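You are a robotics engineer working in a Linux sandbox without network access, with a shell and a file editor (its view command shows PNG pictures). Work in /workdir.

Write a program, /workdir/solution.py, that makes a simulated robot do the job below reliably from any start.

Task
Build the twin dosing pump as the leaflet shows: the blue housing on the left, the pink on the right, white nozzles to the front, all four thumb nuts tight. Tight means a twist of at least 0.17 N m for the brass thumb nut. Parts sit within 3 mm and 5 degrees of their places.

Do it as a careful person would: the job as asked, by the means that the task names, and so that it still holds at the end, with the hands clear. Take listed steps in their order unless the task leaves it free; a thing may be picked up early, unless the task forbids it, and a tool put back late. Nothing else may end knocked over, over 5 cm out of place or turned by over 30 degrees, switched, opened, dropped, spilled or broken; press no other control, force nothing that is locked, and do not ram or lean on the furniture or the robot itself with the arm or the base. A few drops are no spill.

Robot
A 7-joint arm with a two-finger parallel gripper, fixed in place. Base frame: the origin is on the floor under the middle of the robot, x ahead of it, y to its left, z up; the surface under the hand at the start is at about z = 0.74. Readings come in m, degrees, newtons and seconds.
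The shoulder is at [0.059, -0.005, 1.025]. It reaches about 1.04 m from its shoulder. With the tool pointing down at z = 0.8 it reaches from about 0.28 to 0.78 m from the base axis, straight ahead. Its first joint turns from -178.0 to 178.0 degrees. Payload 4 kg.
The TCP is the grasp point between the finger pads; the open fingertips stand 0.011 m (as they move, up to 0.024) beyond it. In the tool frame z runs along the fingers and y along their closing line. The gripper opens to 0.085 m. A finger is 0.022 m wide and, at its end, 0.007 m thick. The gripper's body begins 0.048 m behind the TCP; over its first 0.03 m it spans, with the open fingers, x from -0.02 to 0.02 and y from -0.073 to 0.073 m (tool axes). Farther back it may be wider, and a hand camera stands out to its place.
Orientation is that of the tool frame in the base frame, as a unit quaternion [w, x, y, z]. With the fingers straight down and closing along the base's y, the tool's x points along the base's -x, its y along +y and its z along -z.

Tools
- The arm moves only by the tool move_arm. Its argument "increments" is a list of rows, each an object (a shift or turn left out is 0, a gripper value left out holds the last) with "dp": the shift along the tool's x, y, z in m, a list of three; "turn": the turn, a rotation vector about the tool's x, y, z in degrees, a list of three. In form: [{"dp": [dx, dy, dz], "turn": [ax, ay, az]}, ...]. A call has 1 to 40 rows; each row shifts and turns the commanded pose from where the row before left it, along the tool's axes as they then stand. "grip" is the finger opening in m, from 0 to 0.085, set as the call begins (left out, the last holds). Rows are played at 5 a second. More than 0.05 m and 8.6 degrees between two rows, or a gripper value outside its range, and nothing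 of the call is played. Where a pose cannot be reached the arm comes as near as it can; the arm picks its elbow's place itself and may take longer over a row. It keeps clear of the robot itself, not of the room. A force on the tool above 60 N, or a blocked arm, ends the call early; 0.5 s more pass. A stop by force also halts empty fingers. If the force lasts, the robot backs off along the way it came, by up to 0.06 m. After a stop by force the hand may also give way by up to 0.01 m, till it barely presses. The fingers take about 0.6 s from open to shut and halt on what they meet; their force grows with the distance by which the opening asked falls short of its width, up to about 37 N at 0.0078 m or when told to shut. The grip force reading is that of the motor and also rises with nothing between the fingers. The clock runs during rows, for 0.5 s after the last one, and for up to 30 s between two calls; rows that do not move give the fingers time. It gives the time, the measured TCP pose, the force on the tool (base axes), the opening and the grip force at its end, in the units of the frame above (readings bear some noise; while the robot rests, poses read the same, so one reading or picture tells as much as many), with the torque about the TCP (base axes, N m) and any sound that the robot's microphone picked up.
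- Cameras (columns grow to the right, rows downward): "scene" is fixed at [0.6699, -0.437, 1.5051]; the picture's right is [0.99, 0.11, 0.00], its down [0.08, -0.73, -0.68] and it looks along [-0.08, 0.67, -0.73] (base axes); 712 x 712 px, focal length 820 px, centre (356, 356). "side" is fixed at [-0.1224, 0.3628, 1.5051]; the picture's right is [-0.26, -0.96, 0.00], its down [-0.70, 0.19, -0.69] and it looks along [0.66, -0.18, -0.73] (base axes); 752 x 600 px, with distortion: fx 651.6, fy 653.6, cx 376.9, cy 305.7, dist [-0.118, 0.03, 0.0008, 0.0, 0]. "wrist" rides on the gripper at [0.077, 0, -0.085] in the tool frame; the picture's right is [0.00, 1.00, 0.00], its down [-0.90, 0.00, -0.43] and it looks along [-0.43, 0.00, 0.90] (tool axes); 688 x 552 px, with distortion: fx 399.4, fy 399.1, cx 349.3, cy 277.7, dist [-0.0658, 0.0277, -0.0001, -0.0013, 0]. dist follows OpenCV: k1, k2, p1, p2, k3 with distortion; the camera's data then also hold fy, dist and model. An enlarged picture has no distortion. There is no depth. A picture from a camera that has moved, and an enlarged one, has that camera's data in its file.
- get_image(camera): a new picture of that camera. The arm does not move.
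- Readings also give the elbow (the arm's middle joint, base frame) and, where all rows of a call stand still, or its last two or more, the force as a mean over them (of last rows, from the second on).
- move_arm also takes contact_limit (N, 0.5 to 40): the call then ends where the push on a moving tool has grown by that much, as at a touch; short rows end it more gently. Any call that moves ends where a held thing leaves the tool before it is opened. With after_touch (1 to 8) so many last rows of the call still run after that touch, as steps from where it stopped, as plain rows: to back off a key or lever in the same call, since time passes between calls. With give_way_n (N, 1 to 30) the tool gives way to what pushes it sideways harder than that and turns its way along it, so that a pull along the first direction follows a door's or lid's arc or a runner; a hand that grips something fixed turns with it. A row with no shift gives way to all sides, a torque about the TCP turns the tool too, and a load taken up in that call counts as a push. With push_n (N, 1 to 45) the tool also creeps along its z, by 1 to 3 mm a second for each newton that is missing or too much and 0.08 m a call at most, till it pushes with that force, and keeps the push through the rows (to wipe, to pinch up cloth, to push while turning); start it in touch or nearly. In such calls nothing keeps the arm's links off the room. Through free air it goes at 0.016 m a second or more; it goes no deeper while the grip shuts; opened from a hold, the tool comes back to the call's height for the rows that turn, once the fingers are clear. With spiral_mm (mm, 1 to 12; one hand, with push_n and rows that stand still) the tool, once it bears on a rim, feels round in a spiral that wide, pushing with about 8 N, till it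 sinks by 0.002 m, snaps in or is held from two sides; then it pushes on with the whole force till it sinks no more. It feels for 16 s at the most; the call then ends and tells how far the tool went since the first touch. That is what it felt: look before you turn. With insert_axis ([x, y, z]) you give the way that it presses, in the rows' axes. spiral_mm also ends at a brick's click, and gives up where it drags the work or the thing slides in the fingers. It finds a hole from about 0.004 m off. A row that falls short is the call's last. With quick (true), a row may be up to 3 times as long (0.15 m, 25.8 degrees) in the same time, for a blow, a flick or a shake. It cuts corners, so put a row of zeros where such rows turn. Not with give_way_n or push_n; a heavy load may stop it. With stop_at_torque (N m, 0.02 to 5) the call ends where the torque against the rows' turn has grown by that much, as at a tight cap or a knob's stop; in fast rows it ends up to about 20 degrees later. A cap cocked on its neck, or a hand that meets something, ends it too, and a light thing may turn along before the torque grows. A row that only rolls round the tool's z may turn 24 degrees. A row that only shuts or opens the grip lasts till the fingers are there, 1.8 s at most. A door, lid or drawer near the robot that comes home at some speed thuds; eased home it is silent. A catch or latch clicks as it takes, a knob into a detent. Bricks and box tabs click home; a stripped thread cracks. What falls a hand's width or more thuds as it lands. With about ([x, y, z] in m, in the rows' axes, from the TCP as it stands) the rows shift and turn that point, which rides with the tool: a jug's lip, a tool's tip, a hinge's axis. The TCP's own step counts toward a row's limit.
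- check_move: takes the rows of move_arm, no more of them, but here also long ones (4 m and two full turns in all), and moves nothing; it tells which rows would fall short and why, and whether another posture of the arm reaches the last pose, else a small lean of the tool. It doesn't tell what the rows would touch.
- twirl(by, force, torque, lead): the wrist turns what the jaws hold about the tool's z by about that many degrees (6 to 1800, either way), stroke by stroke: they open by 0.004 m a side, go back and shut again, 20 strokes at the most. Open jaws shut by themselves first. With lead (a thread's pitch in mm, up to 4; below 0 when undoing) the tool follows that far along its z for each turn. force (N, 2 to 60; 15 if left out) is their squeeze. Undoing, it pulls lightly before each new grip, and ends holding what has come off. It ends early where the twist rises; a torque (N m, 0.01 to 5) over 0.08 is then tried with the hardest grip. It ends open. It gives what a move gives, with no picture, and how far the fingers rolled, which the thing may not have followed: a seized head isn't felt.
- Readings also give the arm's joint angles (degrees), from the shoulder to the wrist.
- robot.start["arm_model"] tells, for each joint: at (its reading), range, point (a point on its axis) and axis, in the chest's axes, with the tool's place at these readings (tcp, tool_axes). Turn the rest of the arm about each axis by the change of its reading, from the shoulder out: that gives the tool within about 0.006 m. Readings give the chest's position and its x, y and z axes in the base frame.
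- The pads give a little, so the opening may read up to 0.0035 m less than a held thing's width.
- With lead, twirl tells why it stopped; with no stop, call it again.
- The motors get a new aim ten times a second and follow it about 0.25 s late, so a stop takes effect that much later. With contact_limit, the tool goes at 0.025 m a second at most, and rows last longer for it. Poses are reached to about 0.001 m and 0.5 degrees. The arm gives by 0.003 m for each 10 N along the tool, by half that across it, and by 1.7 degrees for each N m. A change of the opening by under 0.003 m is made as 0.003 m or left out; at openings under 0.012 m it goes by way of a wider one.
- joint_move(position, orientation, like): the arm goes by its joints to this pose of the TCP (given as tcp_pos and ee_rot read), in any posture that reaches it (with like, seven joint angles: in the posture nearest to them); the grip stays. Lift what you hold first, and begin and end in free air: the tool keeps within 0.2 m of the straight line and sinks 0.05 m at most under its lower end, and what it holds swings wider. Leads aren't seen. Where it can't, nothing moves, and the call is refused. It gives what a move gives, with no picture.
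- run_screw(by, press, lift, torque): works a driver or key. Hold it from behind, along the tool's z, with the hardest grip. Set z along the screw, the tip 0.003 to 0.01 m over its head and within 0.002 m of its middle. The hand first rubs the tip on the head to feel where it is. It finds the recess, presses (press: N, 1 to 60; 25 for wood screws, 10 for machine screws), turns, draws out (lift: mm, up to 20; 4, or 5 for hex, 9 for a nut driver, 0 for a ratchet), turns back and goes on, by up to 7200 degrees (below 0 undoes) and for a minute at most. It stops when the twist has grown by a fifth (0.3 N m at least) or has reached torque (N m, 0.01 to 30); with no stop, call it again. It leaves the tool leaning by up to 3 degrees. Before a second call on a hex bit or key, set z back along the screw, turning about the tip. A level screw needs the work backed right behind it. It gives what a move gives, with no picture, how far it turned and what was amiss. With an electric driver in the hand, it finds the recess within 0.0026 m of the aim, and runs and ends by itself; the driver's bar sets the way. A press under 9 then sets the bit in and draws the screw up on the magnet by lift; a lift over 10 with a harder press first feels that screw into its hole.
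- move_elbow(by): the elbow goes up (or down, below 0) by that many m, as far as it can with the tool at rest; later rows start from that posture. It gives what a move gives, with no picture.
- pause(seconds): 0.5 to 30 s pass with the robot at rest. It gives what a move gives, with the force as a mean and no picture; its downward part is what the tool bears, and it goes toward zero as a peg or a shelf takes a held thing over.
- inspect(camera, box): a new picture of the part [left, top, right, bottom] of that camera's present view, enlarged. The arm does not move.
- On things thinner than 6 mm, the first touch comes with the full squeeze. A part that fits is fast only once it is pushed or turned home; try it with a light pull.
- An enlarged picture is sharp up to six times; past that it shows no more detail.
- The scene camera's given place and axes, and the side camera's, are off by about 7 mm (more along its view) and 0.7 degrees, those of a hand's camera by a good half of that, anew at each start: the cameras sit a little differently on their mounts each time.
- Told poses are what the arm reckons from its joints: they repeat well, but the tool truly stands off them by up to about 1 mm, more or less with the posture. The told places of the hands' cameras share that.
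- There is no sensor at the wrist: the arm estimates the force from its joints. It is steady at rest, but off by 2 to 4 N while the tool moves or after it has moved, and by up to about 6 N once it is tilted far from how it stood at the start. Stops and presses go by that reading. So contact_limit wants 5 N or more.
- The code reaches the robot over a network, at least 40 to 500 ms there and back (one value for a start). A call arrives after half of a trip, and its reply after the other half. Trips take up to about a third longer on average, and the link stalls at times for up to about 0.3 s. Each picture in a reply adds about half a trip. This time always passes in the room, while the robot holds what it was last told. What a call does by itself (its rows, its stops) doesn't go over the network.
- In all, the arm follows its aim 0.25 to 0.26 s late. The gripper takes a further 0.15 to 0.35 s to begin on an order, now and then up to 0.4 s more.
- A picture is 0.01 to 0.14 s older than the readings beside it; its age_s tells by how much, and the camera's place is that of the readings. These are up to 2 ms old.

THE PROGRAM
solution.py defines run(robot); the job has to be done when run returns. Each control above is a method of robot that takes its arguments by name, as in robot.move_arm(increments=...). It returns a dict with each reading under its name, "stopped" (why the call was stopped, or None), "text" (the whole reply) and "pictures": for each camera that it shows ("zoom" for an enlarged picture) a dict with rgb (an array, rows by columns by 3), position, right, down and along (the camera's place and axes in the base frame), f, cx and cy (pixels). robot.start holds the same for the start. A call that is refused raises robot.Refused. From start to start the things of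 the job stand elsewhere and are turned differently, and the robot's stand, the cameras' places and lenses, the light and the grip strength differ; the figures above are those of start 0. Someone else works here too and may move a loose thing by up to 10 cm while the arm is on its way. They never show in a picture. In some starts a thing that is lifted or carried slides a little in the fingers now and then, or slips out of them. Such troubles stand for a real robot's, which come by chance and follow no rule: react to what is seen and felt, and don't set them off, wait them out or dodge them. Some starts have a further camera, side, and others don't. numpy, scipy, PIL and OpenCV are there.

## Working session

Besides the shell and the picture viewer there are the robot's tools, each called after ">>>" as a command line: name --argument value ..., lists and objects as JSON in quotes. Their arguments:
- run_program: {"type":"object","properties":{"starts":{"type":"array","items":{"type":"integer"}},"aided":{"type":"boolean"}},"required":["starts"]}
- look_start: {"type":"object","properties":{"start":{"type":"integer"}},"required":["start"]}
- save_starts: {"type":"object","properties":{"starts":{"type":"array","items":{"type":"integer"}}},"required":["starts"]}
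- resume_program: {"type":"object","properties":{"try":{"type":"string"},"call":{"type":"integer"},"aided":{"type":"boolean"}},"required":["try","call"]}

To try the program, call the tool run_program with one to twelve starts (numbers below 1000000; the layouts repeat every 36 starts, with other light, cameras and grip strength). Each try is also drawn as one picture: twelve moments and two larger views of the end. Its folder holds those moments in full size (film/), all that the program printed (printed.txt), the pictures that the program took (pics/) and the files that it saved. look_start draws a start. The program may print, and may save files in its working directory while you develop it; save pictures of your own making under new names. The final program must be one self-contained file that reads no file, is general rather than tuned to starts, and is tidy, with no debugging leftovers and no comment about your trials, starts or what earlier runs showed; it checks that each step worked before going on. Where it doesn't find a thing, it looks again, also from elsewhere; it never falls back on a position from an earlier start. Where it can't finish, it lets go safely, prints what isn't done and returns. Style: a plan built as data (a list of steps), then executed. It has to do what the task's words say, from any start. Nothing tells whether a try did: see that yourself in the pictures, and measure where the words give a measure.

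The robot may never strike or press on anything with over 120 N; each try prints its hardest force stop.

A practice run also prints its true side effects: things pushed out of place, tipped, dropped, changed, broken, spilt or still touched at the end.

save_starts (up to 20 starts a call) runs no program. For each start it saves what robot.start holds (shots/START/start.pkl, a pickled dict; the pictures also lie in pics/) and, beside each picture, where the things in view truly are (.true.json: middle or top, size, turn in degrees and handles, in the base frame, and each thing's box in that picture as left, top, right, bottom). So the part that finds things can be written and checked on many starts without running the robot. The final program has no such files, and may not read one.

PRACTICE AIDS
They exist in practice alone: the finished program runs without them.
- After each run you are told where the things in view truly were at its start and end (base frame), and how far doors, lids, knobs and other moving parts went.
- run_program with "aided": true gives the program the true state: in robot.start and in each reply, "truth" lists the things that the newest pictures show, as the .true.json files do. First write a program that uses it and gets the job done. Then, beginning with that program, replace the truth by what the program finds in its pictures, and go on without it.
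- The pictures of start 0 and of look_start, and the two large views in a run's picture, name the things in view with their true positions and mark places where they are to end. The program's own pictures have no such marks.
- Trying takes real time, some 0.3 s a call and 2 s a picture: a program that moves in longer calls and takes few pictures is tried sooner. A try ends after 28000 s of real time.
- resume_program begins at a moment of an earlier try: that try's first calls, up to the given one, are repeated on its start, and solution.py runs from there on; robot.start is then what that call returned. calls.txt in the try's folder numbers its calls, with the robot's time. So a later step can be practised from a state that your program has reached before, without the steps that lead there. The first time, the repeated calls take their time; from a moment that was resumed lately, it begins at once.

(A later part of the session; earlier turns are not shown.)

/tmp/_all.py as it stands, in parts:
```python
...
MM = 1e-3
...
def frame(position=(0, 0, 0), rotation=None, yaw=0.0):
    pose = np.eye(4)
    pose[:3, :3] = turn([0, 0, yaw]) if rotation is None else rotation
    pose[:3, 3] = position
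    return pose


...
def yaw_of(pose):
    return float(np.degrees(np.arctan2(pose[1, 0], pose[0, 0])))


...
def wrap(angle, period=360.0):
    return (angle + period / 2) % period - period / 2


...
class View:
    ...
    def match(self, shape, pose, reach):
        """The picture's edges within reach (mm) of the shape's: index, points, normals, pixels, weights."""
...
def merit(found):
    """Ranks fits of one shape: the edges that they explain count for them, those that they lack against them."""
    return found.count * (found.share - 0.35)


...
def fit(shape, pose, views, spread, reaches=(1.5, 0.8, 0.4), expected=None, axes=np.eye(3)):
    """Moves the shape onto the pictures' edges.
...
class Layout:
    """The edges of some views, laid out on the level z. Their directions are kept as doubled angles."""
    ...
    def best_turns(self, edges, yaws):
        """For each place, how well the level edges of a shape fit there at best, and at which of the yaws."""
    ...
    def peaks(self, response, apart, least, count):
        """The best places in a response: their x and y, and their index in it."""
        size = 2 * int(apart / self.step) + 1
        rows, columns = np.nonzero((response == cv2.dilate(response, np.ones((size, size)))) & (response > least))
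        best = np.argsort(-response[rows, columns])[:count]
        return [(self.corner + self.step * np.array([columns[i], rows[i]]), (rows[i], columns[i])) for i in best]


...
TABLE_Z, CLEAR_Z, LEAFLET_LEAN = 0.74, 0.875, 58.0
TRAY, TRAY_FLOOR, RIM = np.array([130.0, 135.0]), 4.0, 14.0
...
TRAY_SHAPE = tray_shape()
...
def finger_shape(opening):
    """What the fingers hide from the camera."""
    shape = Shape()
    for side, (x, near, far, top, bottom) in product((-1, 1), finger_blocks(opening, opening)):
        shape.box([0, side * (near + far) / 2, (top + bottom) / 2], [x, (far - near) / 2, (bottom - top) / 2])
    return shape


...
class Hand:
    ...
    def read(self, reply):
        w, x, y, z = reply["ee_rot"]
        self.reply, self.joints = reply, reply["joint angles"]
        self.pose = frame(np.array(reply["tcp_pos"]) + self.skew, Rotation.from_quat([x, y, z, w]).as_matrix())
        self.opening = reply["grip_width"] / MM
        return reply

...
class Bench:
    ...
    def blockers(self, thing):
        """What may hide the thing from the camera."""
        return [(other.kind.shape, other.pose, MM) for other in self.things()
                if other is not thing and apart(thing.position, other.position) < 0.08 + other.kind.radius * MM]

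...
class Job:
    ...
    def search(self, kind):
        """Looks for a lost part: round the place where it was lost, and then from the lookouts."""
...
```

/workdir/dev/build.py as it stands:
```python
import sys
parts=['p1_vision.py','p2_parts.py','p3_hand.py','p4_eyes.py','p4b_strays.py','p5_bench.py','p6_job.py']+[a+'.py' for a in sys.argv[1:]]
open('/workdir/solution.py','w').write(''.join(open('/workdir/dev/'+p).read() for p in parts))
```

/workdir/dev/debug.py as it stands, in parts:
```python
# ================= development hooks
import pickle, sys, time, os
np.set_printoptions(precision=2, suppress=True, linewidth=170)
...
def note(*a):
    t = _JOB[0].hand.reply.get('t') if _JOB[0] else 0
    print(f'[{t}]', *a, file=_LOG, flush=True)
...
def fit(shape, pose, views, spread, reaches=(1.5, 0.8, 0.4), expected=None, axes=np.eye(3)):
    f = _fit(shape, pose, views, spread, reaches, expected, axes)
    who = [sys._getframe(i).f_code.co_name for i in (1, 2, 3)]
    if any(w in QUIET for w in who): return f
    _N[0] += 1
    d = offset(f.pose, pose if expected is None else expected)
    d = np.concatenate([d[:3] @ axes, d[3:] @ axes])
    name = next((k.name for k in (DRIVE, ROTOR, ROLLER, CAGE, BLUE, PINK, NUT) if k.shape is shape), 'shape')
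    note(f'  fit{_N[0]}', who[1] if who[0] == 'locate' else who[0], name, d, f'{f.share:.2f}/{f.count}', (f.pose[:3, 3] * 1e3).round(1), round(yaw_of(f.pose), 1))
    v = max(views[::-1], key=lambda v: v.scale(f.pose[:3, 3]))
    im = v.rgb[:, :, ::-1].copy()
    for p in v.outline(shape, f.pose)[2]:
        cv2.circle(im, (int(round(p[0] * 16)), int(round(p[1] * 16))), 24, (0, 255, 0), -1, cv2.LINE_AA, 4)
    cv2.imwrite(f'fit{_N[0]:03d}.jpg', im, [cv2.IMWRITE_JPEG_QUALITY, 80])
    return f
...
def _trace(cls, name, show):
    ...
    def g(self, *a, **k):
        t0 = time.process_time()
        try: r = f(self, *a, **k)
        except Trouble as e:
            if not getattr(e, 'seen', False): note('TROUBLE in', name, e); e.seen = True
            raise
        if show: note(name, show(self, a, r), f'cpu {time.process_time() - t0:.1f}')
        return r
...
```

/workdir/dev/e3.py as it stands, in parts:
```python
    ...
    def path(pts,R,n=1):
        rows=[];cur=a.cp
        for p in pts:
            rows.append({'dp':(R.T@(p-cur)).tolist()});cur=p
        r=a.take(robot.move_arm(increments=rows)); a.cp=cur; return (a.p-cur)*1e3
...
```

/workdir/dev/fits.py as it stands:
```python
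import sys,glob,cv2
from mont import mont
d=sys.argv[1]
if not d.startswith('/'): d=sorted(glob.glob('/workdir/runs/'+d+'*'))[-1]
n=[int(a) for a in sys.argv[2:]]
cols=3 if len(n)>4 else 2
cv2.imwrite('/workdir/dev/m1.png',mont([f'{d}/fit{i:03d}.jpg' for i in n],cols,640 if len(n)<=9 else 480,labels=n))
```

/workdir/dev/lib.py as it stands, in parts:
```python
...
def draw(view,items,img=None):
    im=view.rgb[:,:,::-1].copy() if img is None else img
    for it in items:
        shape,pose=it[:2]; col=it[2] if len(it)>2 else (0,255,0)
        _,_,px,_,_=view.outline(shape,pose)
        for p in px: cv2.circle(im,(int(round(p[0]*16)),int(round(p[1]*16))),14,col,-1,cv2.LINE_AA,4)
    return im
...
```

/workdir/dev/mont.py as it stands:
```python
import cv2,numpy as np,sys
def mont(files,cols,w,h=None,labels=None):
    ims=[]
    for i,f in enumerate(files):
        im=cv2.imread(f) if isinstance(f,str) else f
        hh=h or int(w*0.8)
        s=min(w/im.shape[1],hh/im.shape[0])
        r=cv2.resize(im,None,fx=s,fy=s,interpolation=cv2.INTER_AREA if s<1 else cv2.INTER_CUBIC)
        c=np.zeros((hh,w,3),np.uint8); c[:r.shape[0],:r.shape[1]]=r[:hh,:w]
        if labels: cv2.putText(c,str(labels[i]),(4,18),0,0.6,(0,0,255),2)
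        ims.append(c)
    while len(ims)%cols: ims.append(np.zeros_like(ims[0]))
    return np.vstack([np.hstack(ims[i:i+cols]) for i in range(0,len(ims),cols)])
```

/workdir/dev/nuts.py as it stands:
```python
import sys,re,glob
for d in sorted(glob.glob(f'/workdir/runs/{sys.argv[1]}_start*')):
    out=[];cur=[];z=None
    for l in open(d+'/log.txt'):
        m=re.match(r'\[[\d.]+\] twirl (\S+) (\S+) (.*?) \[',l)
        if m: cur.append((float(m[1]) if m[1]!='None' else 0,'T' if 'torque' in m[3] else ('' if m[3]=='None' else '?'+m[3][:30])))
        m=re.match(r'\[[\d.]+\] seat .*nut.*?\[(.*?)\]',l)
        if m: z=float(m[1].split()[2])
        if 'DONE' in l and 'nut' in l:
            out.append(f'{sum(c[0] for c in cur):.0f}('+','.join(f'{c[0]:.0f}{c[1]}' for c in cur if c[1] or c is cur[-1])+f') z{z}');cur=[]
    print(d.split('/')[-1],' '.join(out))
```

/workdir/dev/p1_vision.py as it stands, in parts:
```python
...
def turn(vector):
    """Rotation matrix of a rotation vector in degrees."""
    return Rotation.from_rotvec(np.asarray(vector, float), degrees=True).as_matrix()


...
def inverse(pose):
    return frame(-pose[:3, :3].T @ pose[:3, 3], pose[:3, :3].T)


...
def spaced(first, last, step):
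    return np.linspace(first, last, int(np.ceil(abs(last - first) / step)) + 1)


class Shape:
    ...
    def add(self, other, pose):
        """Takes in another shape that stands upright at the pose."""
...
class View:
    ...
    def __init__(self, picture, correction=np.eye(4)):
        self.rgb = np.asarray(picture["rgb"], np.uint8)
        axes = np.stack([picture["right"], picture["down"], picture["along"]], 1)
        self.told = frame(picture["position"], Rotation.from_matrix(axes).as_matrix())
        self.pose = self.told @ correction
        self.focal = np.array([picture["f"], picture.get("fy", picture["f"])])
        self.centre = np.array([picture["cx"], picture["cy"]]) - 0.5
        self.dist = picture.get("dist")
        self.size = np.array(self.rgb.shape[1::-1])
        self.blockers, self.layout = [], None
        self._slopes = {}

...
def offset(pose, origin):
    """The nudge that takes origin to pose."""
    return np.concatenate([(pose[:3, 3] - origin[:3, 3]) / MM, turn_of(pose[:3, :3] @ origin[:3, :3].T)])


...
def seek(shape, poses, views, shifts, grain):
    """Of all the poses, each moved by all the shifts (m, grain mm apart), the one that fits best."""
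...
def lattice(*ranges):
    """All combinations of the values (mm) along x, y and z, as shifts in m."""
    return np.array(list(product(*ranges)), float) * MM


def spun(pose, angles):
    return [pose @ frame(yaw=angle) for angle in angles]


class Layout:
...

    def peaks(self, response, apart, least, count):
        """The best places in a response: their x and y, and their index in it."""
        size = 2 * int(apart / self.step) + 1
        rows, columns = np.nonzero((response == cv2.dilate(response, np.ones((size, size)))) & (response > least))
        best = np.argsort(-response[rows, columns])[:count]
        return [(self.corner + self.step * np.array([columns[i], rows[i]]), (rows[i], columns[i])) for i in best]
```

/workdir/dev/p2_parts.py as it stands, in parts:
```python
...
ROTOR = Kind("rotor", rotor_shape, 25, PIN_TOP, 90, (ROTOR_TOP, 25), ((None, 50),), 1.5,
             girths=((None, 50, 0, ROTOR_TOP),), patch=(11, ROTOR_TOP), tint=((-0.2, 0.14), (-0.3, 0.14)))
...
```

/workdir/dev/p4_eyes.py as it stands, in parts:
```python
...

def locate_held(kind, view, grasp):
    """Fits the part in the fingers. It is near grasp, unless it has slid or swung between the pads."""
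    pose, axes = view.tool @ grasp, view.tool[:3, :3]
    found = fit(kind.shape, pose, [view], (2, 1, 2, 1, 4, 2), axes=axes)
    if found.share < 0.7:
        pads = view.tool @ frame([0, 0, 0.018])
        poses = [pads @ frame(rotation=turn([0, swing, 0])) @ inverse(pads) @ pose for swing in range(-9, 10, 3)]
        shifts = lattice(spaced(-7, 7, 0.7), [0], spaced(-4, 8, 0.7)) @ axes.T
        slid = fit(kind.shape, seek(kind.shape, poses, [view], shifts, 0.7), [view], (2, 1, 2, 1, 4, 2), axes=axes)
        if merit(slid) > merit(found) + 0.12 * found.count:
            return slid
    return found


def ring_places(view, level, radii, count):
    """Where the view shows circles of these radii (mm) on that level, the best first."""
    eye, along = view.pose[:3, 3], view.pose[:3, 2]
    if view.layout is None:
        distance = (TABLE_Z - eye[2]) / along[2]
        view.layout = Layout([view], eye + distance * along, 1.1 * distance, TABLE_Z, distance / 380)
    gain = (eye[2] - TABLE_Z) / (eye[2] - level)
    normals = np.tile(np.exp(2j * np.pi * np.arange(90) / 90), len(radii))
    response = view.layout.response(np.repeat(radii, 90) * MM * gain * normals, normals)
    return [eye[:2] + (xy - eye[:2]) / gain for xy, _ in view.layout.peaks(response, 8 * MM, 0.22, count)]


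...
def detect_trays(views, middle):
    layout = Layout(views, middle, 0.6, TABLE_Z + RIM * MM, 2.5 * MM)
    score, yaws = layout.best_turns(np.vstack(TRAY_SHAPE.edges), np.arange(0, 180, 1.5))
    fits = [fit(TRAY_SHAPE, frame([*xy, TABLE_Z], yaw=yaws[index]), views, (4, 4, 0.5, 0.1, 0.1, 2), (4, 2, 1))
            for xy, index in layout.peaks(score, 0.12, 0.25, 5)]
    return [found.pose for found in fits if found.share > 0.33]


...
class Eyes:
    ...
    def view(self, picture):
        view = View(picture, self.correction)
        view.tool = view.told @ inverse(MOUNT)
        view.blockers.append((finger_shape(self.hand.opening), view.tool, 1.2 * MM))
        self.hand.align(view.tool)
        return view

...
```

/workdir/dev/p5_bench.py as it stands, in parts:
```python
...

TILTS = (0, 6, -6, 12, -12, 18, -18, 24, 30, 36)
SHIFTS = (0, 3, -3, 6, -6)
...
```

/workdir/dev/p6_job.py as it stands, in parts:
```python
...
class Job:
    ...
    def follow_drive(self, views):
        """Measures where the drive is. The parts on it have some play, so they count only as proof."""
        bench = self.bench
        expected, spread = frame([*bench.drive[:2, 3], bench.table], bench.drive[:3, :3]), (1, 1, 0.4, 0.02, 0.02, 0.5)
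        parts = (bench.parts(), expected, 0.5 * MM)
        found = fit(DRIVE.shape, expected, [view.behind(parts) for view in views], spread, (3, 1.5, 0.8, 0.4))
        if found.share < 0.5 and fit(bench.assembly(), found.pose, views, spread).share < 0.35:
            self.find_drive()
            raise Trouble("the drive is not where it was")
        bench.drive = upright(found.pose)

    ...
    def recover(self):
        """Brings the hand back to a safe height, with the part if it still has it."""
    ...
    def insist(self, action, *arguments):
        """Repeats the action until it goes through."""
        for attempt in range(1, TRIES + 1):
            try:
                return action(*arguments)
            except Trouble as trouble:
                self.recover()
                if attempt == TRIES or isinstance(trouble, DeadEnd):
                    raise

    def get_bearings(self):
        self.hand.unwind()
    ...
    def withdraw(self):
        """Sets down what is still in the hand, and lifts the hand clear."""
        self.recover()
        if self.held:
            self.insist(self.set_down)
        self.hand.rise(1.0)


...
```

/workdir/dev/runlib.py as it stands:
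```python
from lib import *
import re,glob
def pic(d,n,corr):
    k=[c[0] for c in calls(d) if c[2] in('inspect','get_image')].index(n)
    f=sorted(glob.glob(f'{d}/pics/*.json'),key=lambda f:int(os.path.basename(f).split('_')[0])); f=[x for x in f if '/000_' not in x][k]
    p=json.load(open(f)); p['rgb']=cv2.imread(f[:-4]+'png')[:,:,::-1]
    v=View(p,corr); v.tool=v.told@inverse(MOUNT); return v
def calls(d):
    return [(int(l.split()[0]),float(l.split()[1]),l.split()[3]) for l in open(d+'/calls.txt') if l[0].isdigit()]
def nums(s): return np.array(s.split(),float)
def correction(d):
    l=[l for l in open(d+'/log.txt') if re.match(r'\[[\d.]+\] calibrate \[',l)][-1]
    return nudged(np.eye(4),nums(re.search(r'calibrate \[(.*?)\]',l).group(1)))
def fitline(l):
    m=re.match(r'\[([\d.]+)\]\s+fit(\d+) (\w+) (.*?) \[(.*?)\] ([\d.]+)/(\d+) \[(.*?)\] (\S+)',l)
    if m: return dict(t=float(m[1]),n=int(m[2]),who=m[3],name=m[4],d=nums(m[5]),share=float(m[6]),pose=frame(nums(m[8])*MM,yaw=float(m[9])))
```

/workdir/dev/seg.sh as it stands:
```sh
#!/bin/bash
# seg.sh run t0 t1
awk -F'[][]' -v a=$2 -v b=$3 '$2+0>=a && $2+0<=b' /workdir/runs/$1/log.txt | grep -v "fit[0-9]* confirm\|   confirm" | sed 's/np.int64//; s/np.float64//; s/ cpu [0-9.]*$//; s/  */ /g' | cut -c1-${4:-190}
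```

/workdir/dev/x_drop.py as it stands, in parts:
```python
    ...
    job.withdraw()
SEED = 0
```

View /workdir/runs/026_start29/film.png

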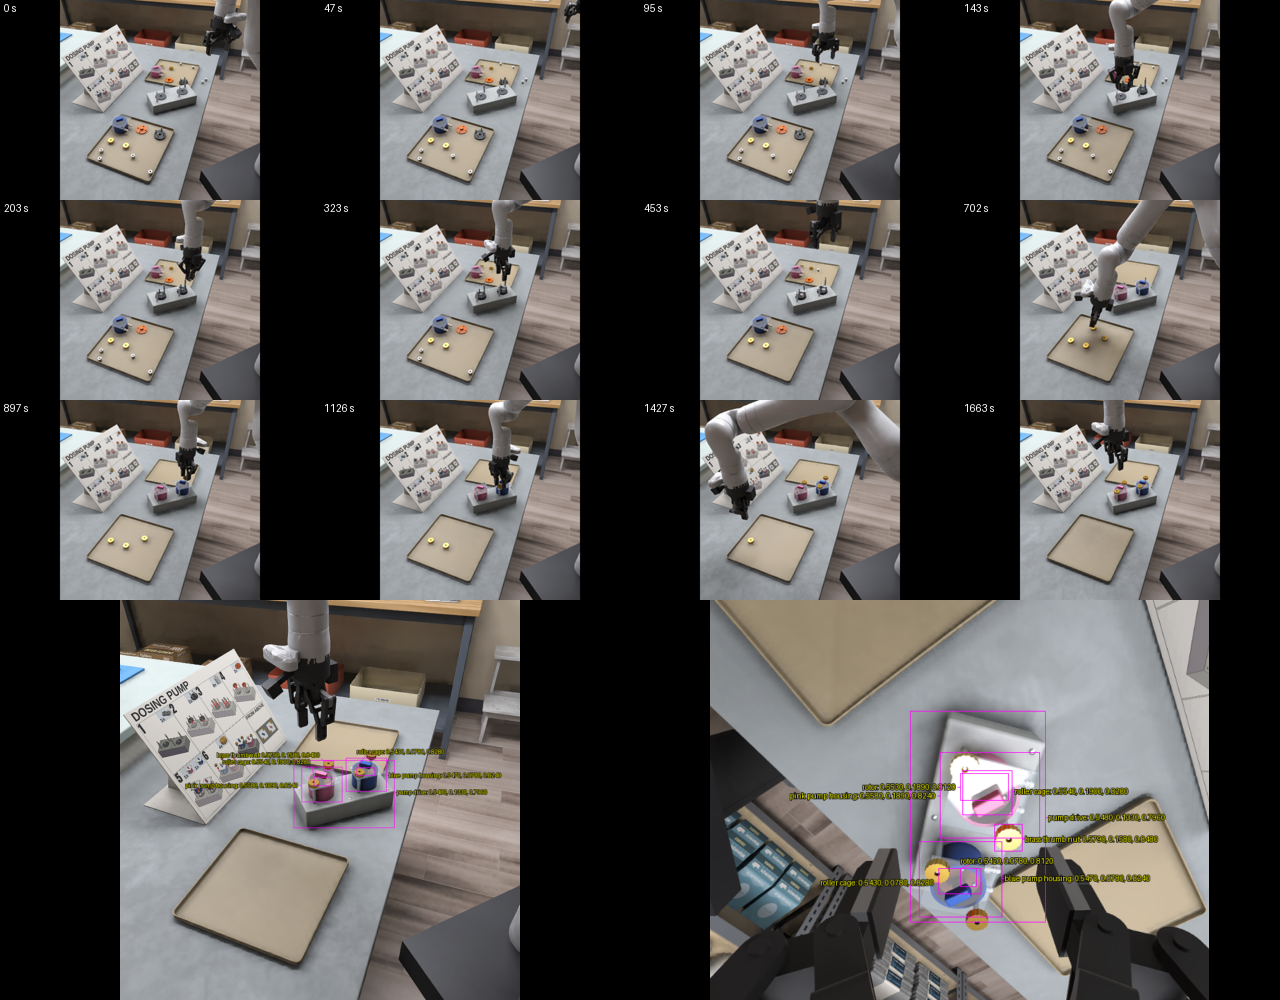

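```bash
cd /workdir/dev; cat > marg.py <<'E'
import sys,re,glob,collections,numpy as np
D=collections.defaultdict(list); L=collections.defaultdict(list); W=[]; C=[]; F=[]; M=[]; H=collections.defaultdict(list); S=collections.defaultdict(list)
for d in sorted(sum((glob.glob(f'/workdir/runs/{r}_start*') for r in sys.argv[1:]),[])):
    for l in open(d+'/log.txt'):
        m=re.match(r'\[([\d.]+)\]\s+fit(\d+) (\w+) (.*?) \[(.*?)\] ([\d.]+)/(\d+)',l)
        if m and m[3]!='confirm' and float(m[6])>0: D[m[3],m[4]].append((float(m[6]),d[-7:].strip('_start'),m[2]))
        if 'WORKED IN' in l: W.append((d[-7:],l.strip()[:60]))
        m=re.search(r'label_contrast (\S+)',l)
        if m: C.append(float(m[1]))
        m=re.search(r'facing (\S+)',l)
        if m: F.append(abs(float(m[1])))
        m=re.search(r'   calibrate \[(.*?)\]',l)
        if m: M.append(max(map(float,m[1].split())))
        m=re.search(r'\] hold (.*?) twist .* cost (\S+)',l)
        if m: H[m[1]].append(float(m[2]))
        m=re.search(r'\] seat (.*?) \[(.*?)\]',l)
        if m and 'nut' not in m[1]: S[re.search('roller|cage|housing|rotor',m[1])[0]].append(np.linalg.norm(np.array(m[2].split()[:3],float)))
for k,v in sorted(D.items()):
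    v.sort(); print(k,len(v),'med',v[len(v)//2][0],'low',v[:3])
print('worked',W); print('label',sorted(C)); print('facing',sorted(F)[:6]); print('misfit',sorted(M)[-4:])
print('holds',{k:sorted(v)[-3:] for k,v in H.items()}); print('seat err',{k:np.round(sorted(v)[-3:],1).tolist() for k,v in S.items()})
E
python3 marg.py 026; grep -l "drive is not where" ../runs/0*/log.txt; grep -h "survey" ../runs/026*/log.txt | sed "s/.*trays/trays/; s/'[a-z ]*': //g" | sort | cut -c1-60
```

```text
('calibrate', 'drive') 120 med 0.81 low [(0.61, '43', '2'), (0.65, '29', '2'), (0.65, '39', '2')]
('check_seat', 'thumb nut') 208 med 0.95 low [(0.85, '35', '236'), (0.86, '25', '250'), (0.87, '43', '229')]
('find_drive', 'shape') 10 med 0.74 low [(0.57, '43', '1'), (0.61, '34', '1'), (0.67, '41', '1')]
('follow_drive', 'drive') 190 med 0.75 low [(0.29, '34', '230'), (0.33, '32', '217'), (0.46, '35', '14')]
('follow_drive', 'shape') 5 med 0.47 low [(0.43, '32', '218'), (0.43, '34', '231'), (0.47, '35', '15')]
('follow_part', 'shape') 448 med 0.94 low [(0.54, '39', '128'), (0.55, '39', '112'), (0.55, '39', '144')]
('locate_held', 'blue housing') 32 med 0.79 low [(0.68, '29', '168'), (0.68, '29', '169'), (0.68, '39', '152')]
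('locate_held', 'pink housing') 33 med 0.79 low [(0.68, '29', '177'), (0.68, '29', '178'), (0.68, '39', '161')]
('locate_held', 'roller') 240 med 0.89 low [(0.72, '29', '142'), (0.75, '43', '85'), (0.76, '39', '113')]
('locate_held', 'roller cage') 60 med 0.96 low [(0.9, '34', '144'), (0.91, '34', '152'), (0.92, '35', '146')]
('locate_held', 'rotor') 62 med 0.81 low [(0.43, '34', '68'), (0.48, '34', '69'), (0.51, '34', '71')]
('locate_held', 'thumb nut') 141 med 0.95 low [(0.65, '35', '186'), (0.66, '35', '185'), (0.72, '30', '212')]
('look_at', 'blue housing') 20 med 0.82 low [(0.68, '43', '146'), (0.7, '39', '147'), (0.7, '41', '156')]
('look_at', 'pink housing') 20 med 0.86 low [(0.71, '41', '163'), (0.81, '47', '169'), (0.82, '35', '156')]
('look_at', 'roller') 161 med 0.97 low [(0.8, '25', '110'), (0.88, '34', '107'), (0.89, '25', '94')]
('look_at', 'roller cage') 40 med 0.99 low [(0.97, '29', '147'), (0.97, '34', '138'), (0.97, '35', '132')]
('look_at', 'rotor') 40 med 0.89 low [(0.8, '39', '54'), (0.81, '29', '65'), (0.82, '47', '72')]
('look_at', 'thumb nut') 125 med 1.0 low [(0.88, '29', '193'), (0.89, '25', '221'), (0.9, '30', '195')]
worked [('start32', '[1303.3] WORKED IN -0.85 stopped in row 3: it sank and bears'), ('start34', '[1357.1] WORKED IN -0.49 stopped in row 3: it sank and bears'), ('start43', '[1101.5] WORKED IN -0.36 stopped in row 3: it sank and bears')]
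label [-0.02, -0.02, -0.0, 0.0, 0.58, 0.61, 0.64, 0.65, 0.66, 0.78]
facing [0.21, 0.24, 0.31, 0.48, 0.49, 0.6]
misfit [0.46, 0.51, 0.51, 0.83]
holds {'rotor': [0.9, 0.9, 1.0], 'roller': [18.7, 19.2, 21.9], 'roller cage': [0.4, 0.4, 0.4], 'blue housing': [1.6, 1.7, 1.7], 'pink housing': [2.3, 2.6, 2.6], 'thumb nut': [11.2, 11.7, 13.4]}
seat err {'rotor': [0.7, 0.7, 0.7], 'roller': [1.3, 1.3, 1.5], 'cage': [1.0, 1.0, 1.3], 'housing': [0.6, 0.7, 0.7]}
../runs/020_start22/log.txt
../runs/021_start26/log.txt
trays 2 leaflet 1632 {1, 1, 2, 2, 8, 4} cpu 10.8
trays 2 leaflet 1632 {1, 1, 2, 2, 8, 4} cpu 10.9
trays 2 leaflet 1632 {1, 1, 2, 2, 8, 4} cpu 11.0
trays 2 leaflet 1632 {1, 1, 2, 2, 8, 4} cpu 11.3
trays 2 leaflet 1632 {1, 1, 2, 2, 8, 4} cpu 11.3
trays 2 leaflet 1632 {1, 1, 2, 2, 8, 4} cpu 11.4
trays 2 leaflet 1632 {1, 1, 2, 2, 8, 4} cpu 11.5
trays 2 leaflet 1632 {1, 1, 2, 2, 8, 4} cpu 12.0
trays 2 leaflet 1632 {1, 1, 2, 2, 8, 4} cpu 12.7
trays 3 leaflet 6888 {1, 1, 2, 2, 8, 4} cpu 10.6
```

```bash
cd /workdir/dev; cat > t_face.py <<'E'
from runlib import *
rows=[]
for d in sorted(glob.glob('/workdir/runs/02[1256]_start*')):
    n=int(d.split('start')[1])%36; T={}
    for f in glob.glob(f'/workdir/shots/{n}/pics/*.true.json')+glob.glob(f'/workdir/shots/{n}/*.true.json'):
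        j=json.load(open(f)); j=j if isinstance(j,list) else next(v for v in j.values() if isinstance(v,list))
        for t in j:
            if 'housing' in t['name']: T[t['name'][:4]]=t
    L=open(d+'/log.txt').read().splitlines()
    for i,l in enumerate(L):
        f=fitline(l)
        if f and f['who']=='confirm' and 'housing' in f['name'] and 'facing' in L[i+1] and f['t']<130:
            t=T.get(f['name'][:4]); 
            if not t or np.linalg.norm(f['pose'][:2,3]-t['centre'][:2])>.015: continue
            s=float(L[i+1].split()[-1]); right=abs(wrap(yaw_of(f['pose'])-t['yaw']))<90
            rows.append(s if right else -s)
print(len(rows),np.sort(rows)[:25])
E
python3 t_face.py; grep -l "trays 3" ../runs/0*/log.txt; python3 fits.py 026_start34 230 231 68 69 >/dev/null; python3 - <<'E'
import sys; sys.path.insert(0,'/workdir/dev')
from mont import mont; import cv2
cv2.imwrite('/workdir/dev/m1.png',mont([f'/workdir/runs/026_start{a}/fit{b:03d}.jpg' for a,b in ((34,230),(34,231),(32,218),(34,68),(34,69),(35,14))],3,440))
E
```

```text
59 [0.14 0.18 0.21 0.21 0.22 0.23 0.24 0.24 0.25 0.25 0.26 0.26 0.31 0.45 0.46 0.47 0.47 0.47 0.48 0.49 0.6  0.6  0.6  0.6  0.6 ]
../runs/020_start33/log.txt
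../runs/021_start26/log.txt
../runs/022_start7/log.txt
../runs/026_start43/log.txt
```

View /workdir/dev/m1.png

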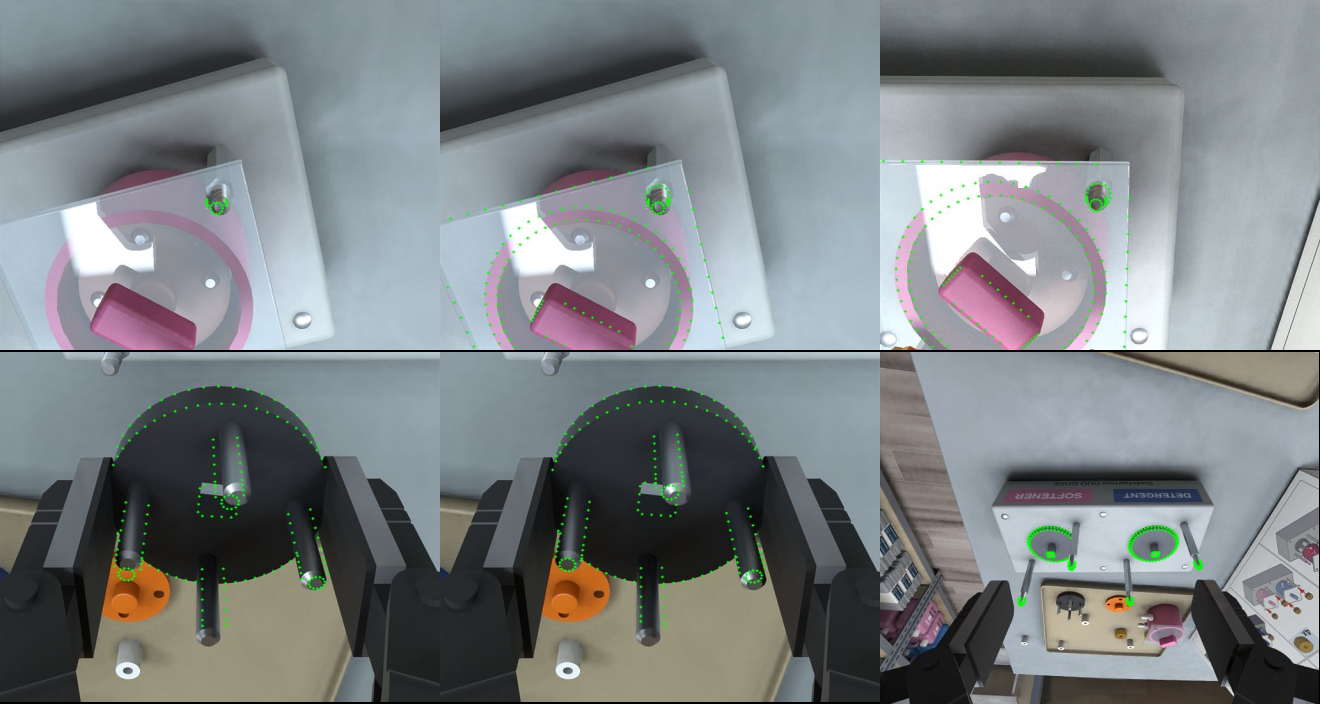

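```bash
cd /workdir/dev; grep -n "fit6[5-9] \|fit7[0-7] " ../runs/026_start34/log.txt | cut -c1-150; ./seg.sh 026_start34 150 185 150 | grep -v "fit" | head; cat > t_tray.py <<'E'
from runlib import *
for d in ('026_start43','022_start7','021_start26','026_start25','026_start29'):
    d='/workdir/runs/'+d; corr=correction(d); L=open(d+'/log.txt').read().splitlines()
    t0=float([l for l in L if 'find_front' in l][0].split(']')[0][1:]); t1=float([l for l in L if '] survey' in l][0].split(']')[0][1:])
    ff=[l for l in L if 'find_front' in l][0]; drive=nums(re.search(r'find_front \[(.*?)\]',ff)[1])*MM
    views=[pic(d,c[0],corr) for c in calls(d) if c[2]=='get_image' and t0+.5<c[1]<=t1+.5]
    for v in views: v.blockers.append((finger_shape(85), v.tool, 1.2*MM))
    layout = Layout(views, drive, 0.6, TABLE_Z + RIM * MM, 2.5 * MM)
    score, yaws = layout.best_turns(np.vstack(TRAY_SHAPE.edges), np.arange(0, 180, 1.5))
    print(d[-11:],len(views))
    for xy,index in layout.peaks(score,.12,.25,5):
        f=fit(TRAY_SHAPE, frame([*xy, TABLE_Z], yaw=yaws[index]), views, (4, 4, 0.5, 0.1, 0.1, 2), (4, 2, 1))
        print('  ',xy,round(score[index],2),round(f.share,2),f.count,round(merit(f)))
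E
python3 t_tray.py
```

```text
126:[111.3]   fit65 look_at rotor [ 0.02  0.47  0.08  0.04  0.08 -0.05] 0.85/217 [363.4 -70.2 744.3] -0.1
128:[115.3]   fit66 look_at rotor [ 0.08 -0.42  0.03 -0.01  0.06 -0.01] 0.87/213 [363.5 -70.6 744.2] -0.1
131:[124.2]   fit67 locate_held rotor [ 0.63  0.14  0.08 -0.06 -0.09 -0.14] 0.80/180 [363.6 -70.7 773.8] -0.1
132:[128.3]   fit68 locate_held rotor [ 0.76 -0.07 -0.36  0.15  1.3   3.74] 0.43/176 [ 428.7 -236.1  875. ] -84.7
133:[128.3]   fit69 locate_held rotor [ 0.9  -0.02 -0.85 -0.35  1.69  4.57] 0.48/180 [ 428.4 -234.6  872.8] -85.5
134:[128.3]   fit70 follow_drive drive [-0.09 -0.18 -0.19  0.02  0.02  0.05] 0.85/370 [ 380.  -291.8  740. ] 9.2
135:[130.4]   fit71 locate_held rotor [-0.54  0.08  0.72 -0.25 -0.63  1.86] 0.51/176 [ 435.2 -282.7  814.3] -82.7
136:[130.4]   fit72 locate_held rotor [ 0.72  0.02 -1.23 -0.34  0.87  2.07] 0.60/177 [ 435.  -281.6  812.8] -82.9
140:[139.2]   fit73 follow_part shape [ 0.54 -0.4   0.26 -0.01  0.07 -2.53] 0.84/207 [ 435.9 -283.3  797.3] 6.6
144:[143.2]   fit74 look_at roller [ 0.97 -0.51  0.01  0.02  0.03  2.17] 0.97/93 [ 275.  -542.   740.2] 3.8
146:[146.6]   fit75 look_at roller [ 0.28 -0.35  0.23  0.01  0.06 -0.01] 0.95/93 [ 275.3 -542.3  740.4] 3.8
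149:[154.6]   fit76 locate_held roller [ 0.14  0.02 -0.04 -0.07  0.09 -0.  ] 0.83/58 [ 275.9 -542.   769. ] 3.6
150:[158.5]   fit77 locate_held roller [-0.02 -0.01  0.01 -0.   -0.02 -0.  ] 0.90/58 [ 337.7 -263.5  873.8] -5.6
[150.4] feel left 0.5 [0.2, 0.1, 0.8] 
[153.0] set_grip 0 -> 13.7 44.6 N [-0.5, 0.3, 3.0]
[166.0] feel left 1.8 [0.4, 0.7, 4.3] 
[166.0] landed roller 1 of the left rotor Landing(yaw=(345), drop=0, cost=0.49104391090774757) 0.24 [0.4, 0.7, 4.3]
[168.3] set_grip 18.0 -> 18.4 0.0 N [0.1, 0.2, -0.6]
[171.3] seat roller 1 of the left rotor [-0.09 -0.09 0.51 0. 0. 0.26]
[171.3] do roller 1 of the left rotor DONE joints [-60.8, 27.6, -19.9, 107.2, 12.5, 47.2, -46.7] [ 0.14 46.11]
[171.3] hold roller twist 64 tilt 0 rel [-3. 0. 31.09] w 14 cost 6.7
[180.8] hold roller twist 65 tilt 6 rel [-6.7 0. 30.43] w 14 cost 7.6
026_start43 10
   [0.76 0.05] 0.8 0.57 587 127
   [0.38 0.46] 0.68 0.59 875 210
   [0.13 0.58] 0.39 0.27 506 -41
   [0.61 0.31] 0.35 0.1 842 -210
   [0.79 0.5 ] 0.29 0.36 226 2
/022_start7 10
   [0.76 0.06] 0.78 0.6 580 145
   [0.38 0.47] 0.66 0.58 883 200
   [0.12 0.58] 0.41 0.28 507 -35
   [0.6  0.32] 0.35 0.16 839 -163
   [0.79 0.51] 0.29 0.36 233 2
021_start26 10
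   [0.79 0.15] 0.75 0.39 518 21
   [0.39 0.54] 0.69 0.43 773 63
   [0.13 0.66] 0.42 0.14 458 -96
   [0.66 0.39] 0.35 0.12 584 -134
   [0.92 0.48] 0.26 0.4 136 6
026_start25 10
   [ 0.5 -0.5] 0.79 0.5 709 103
   [0.5  0.06] 0.64 0.54 873 167
   [ 0.08 -0.69] 0.31 0.15 385 -79
   [ 0.04 -0.01] 0.31 0.21 494 -67
   [ 0.58 -0.22] 0.3 0.07 980 -272
026_start29 10
   [0.78 0.  ] 0.8 0.54 668 124
   [0.38 0.4 ] 0.65 0.54 925 176
   [0.64 0.24] 0.36 0.08 836 -228
   [0.12 0.52] 0.34 0.17 551 -99
   [0.57 0.59] 0.29 0.16 423 -80
```

```bash
cd /workdir/dev; mkdir -p bak26; cp p*.py bak26/; python3 - <<'E'
def sub(f,a,b):
    s=open(f).read(); assert s.count(a)==1,(f,a,s.count(a)); open(f,'w').write(s.replace(a,b))
s=open('p4_eyes.py').read()
a=s.index('def locate_held('); b=s.index('def ring_places(')
s=s[:a]+'''def locate_held(kind, view, grasp):
    """Fits the part in the fingers. It is near grasp, unless it has slid, swung or spun between the pads."""
    pose, axes = view.tool @ grasp, view.tool[:3, :3]

    def settle(poses, along_x, along_z):
        start = seek(kind.shape, poses, [view], lattice(along_x, [0], along_z) @ axes.T, 0.7)
        return fit(kind.shape, start, [view], (2, 1, 2, 1, 4, 2), axes=axes)

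    found = settle([pose], [0], [0])
    if found.share > 0.7:
        return found
    pads = view.tool @ frame([0, 0, 0.018])
    swings = [pads @ frame(rotation=turn([0, swing, 0])) @ inverse(pads) @ pose for swing in range(-9, 10, 3)]
    slid = settle(swings, spaced(-7, 7, 0.7), spaced(-4, 8, 0.7))
    if kind.period > 45:
        spins = spun(slid.pose, range(-16, 17, 2))
        slid = max(slid, settle(spins, spaced(-2, 2, 0.7), spaced(-2, 2, 0.7)), key=merit)
    return slid if merit(slid) > merit(found) + 0.12 * found.count else found


'''+s[b:]
open('p4_eyes.py','w').write(s)
sub('p4_eyes.py','layout.peaks(score, 0.12, 0.25, 5)]\n    return [found.pose for found in fits if found.share > 0.33]','layout.peaks(score, 0.12, 0.45, 4)]\n    return [found.pose for found in fits if found.share > 0.3]')
sub('p1_vision.py','''    def peaks(self, response, apart, least, count):
        """The best places in a response: their x and y, and their index in it."""
        size = 2 * int(apart / self.step) + 1''','''    def peaks(self, response, gap, least, count):
        """The best places in a response that lie at least gap apart: their x and y, and their index in it."""
        size = 2 * int(gap / self.step) + 1''')
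sub('p1_vision.py','''        self.blockers, self.layout = [], None
''','''        self.tool = self.layout = None
        self.blockers = []
''')
sub('p5_bench.py','TILTS = (0, 6, -6, 12, -12, 18, -18, 24, 30, 36)','TILTS = (0, 6, -6, 12, -12, 18, -18, 24, 30, 36, 42, 48)')
sub('p6_job.py','views, spread).share < 0.35:','views, spread).share < 0.3:')
sub('p6_job.py','''            except Trouble as trouble:
                self.recover()
''','''            except (Trouble, self.robot.Refused, ValueError) as trouble:
                note("RETRY", type(trouble).__name__, trouble)
                self.recover()
''')
sub('p6_job.py','''    except Trouble as trouble:
        print(f"Stopped because {trouble}. Not done:", ", ".join(step.name for step in left))
    try:
        job.withdraw()
    except Trouble as trouble:
        print(f"A part is still in the hand because {trouble}.")''','''    except Exception as trouble:
        print(f"Stopped: {trouble}. Not done:", ", ".join(step.name for step in left))
    try:
        job.withdraw()
    except Exception as trouble:
        print(f"The hand is not clear: {trouble}.")''')
sub('debug.py',"who[1] if who[0] == 'locate' else who[0]","who[1] if who[0] in ('locate', 'settle') else who[0]")
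sub('debug.py',"        except Trouble as e:\n            if not getattr(e, 'seen', False): note('TROUBLE in', name, e); e.seen = True\n","        except Exception as e:\n            if not getattr(e, 'seen', False): note('TROUBLE in', name, e if isinstance(e, Trouble) else 'BUG ' + traceback.format_exc()); e.seen = True\n")
sub('debug.py',"import pickle, sys, time, os","import pickle, sys, time, os, traceback")
open('build.py','w').write('''import sys,re
parts=['p1_vision.py','p2_parts.py','p3_hand.py','p4_eyes.py','p4b_strays.py','p5_bench.py','p6_job.py']+[a+'.py' for a in sys.argv[1:]]
s=''.join(open('/workdir/dev/'+p).read() for p in parts)
if 'debug' not in sys.argv: s=re.sub(r'(?m)^ *note\\(.*\\n','',s)
open('/workdir/solution.py','w').write(s)
''')
E
cat > t_held.py <<'E'
from runlib import *
d='/workdir/runs/026_start34'; corr=correction(d); C=calls(d)
ins=[c for c in C if c[2]=='inspect' and 124<c[1]<131]; print(ins)
v0=pic(d,ins[0][0],corr); v0.blockers.append((finger_shape(50), v0.tool, 1.2*MM))
g=inverse(v0.tool)@fit(ROTOR.shape,frame([.3636,-.0707,.7738],yaw=-0.1),[v0],(2,2,2,1,1,2)).pose
ims=[]
for c in (ins[1],ins[-1]):
    v=pic(d,c[0],corr); v.blockers.append((finger_shape(50), v.tool, 1.2*MM)); t=time.time()
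    f=locate_held(ROTOR,v,g); print(round(f.share,2),f.count,offset(inverse(v.tool)@f.pose,g),round(time.time()-t,2))
    ims.append(draw(v,[(ROTOR.shape,f.pose)]))
cv2.imwrite('m1.png',mont(ims,2,560))
E
python3 t_held.py
```

```text
[(135, 124.3, 'inspect'), (137, 128.3, 'inspect'), (139, 128.6, 'inspect'), (141, 130.5, 'inspect')]
0.82 179 [-0.05 -0.03  0.8   0.11  0.03  8.12] 0.15
0.57 184 [-1.09  0.01  2.33 -0.12 -2.21  8.16] 0.12
```

View /workdir/dev/m1.png

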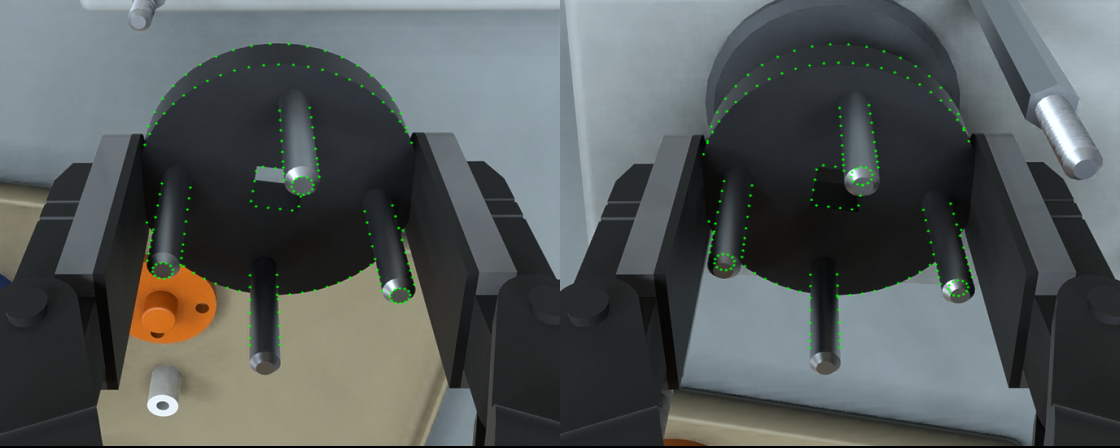

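```bash
cd /workdir/dev; python3 - <<'E'
def sub(f,a,b):
    s=open(f).read(); assert s.count(a)==1,(f,a,s.count(a)); open(f,'w').write(s.replace(a,b))
sub('p4_eyes.py','''    slid = settle(swings, spaced(-7, 7, 0.7), spaced(-4, 8, 0.7))
    if kind.period > 45:
        spins = spun(slid.pose, range(-16, 17, 2))
        slid = max(slid, settle(spins, spaced(-2, 2, 0.7), spaced(-2, 2, 0.7)), key=merit)
    return slid if merit(slid) > merit(found) + 0.12 * found.count else found
''','''    fits, near = [settle(swings, spaced(-7, 7, 0.7), spaced(-4, 8, 0.7))], spaced(-2, 2, 0.7)
    if kind.period > 45:
        fits += [settle(spun(start, range(-16, 17, 2)), near, near) for start in (pose, fits[0].pose)]
    slid = max(fits, key=merit)
    return slid if merit(slid) > merit(found) + 0.12 * found.count else found
''')
E
python3 t_held.py; cat p*.py | awk 'length>120' | grep -v "note(" | cut -c1-160; python3 - <<'E'
import ast,re,collections
src=''.join(open('/workdir/dev/'+p).read() for p in ['p1_vision.py','p2_parts.py','p3_hand.py','p4_eyes.py','p4b_strays.py','p5_bench.py','p6_job.py'])
src=re.sub(r'(?m)^ *note\(.*\n','',src); t=ast.parse(src)
uses=collections.Counter()
for n in ast.walk(t):
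    if isinstance(n,ast.Name) and isinstance(n.ctx,ast.Load): uses[n.id]+=1
    if isinstance(n,ast.Attribute) and isinstance(n.ctx,ast.Load): uses[n.attr]+=1
defs=set()
for n in ast.walk(t):
    if isinstance(n,(ast.FunctionDef,ast.ClassDef)): defs.add(n.name)
    if isinstance(n,ast.Name) and isinstance(n.ctx,ast.Store): defs.add(n.id)
    if isinstance(n,ast.Attribute) and isinstance(n.ctx,ast.Store): defs.add(n.attr)
    if isinstance(n,(ast.Import,ast.ImportFrom)):
        for a in n.names: defs.add(a.asname or a.name)
print('unused',[d for d in defs if not uses[d] and not d.startswith('__')])
for f in ast.walk(t):
    if isinstance(f,ast.FunctionDef):
        st={n.id for n in ast.walk(f) if isinstance(n,ast.Name) and isinstance(n.ctx,ast.Store)}|{a.arg for a in f.args.args}
        ld={n.id for n in ast.walk(f) if isinstance(n,ast.Name) and isinstance(n.ctx,ast.Load)}
        if st-ld-{'_','self'}: print(f.name,st-ld-{'_','self'})
print(len(src.splitlines()))
E
```

```text
[(135, 124.3, 'inspect'), (137, 128.3, 'inspect'), (139, 128.6, 'inspect'), (141, 130.5, 'inspect')]
0.83 179 [-0.05 -0.03  0.8   0.11  0.03  8.12] 0.19
0.84 179 [-0.07 -0.02  0.8   0.1   0.04  8.15] 0.16
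    """The low and the high corners (mm) of blocks that fill half the hand while it goes from one opening to the other."""
unused ['_']
1958
```

```bash
cd /workdir/dev; sed -i 's|"""The low and the high corners (mm) of blocks that fill half the hand while it goes from one opening to the other."""|"""The low and high corners (mm) of blocks that fill half the hand as it goes from one opening to the other."""|' p3_hand.py; sed -i 's/^SEED = 0/SEED = 1/' x_drop.py; python3 build.py debug x_drop; python3 -c "import ast;ast.parse(open('/workdir/solution.py').read())"
```

```text
(no output)
```

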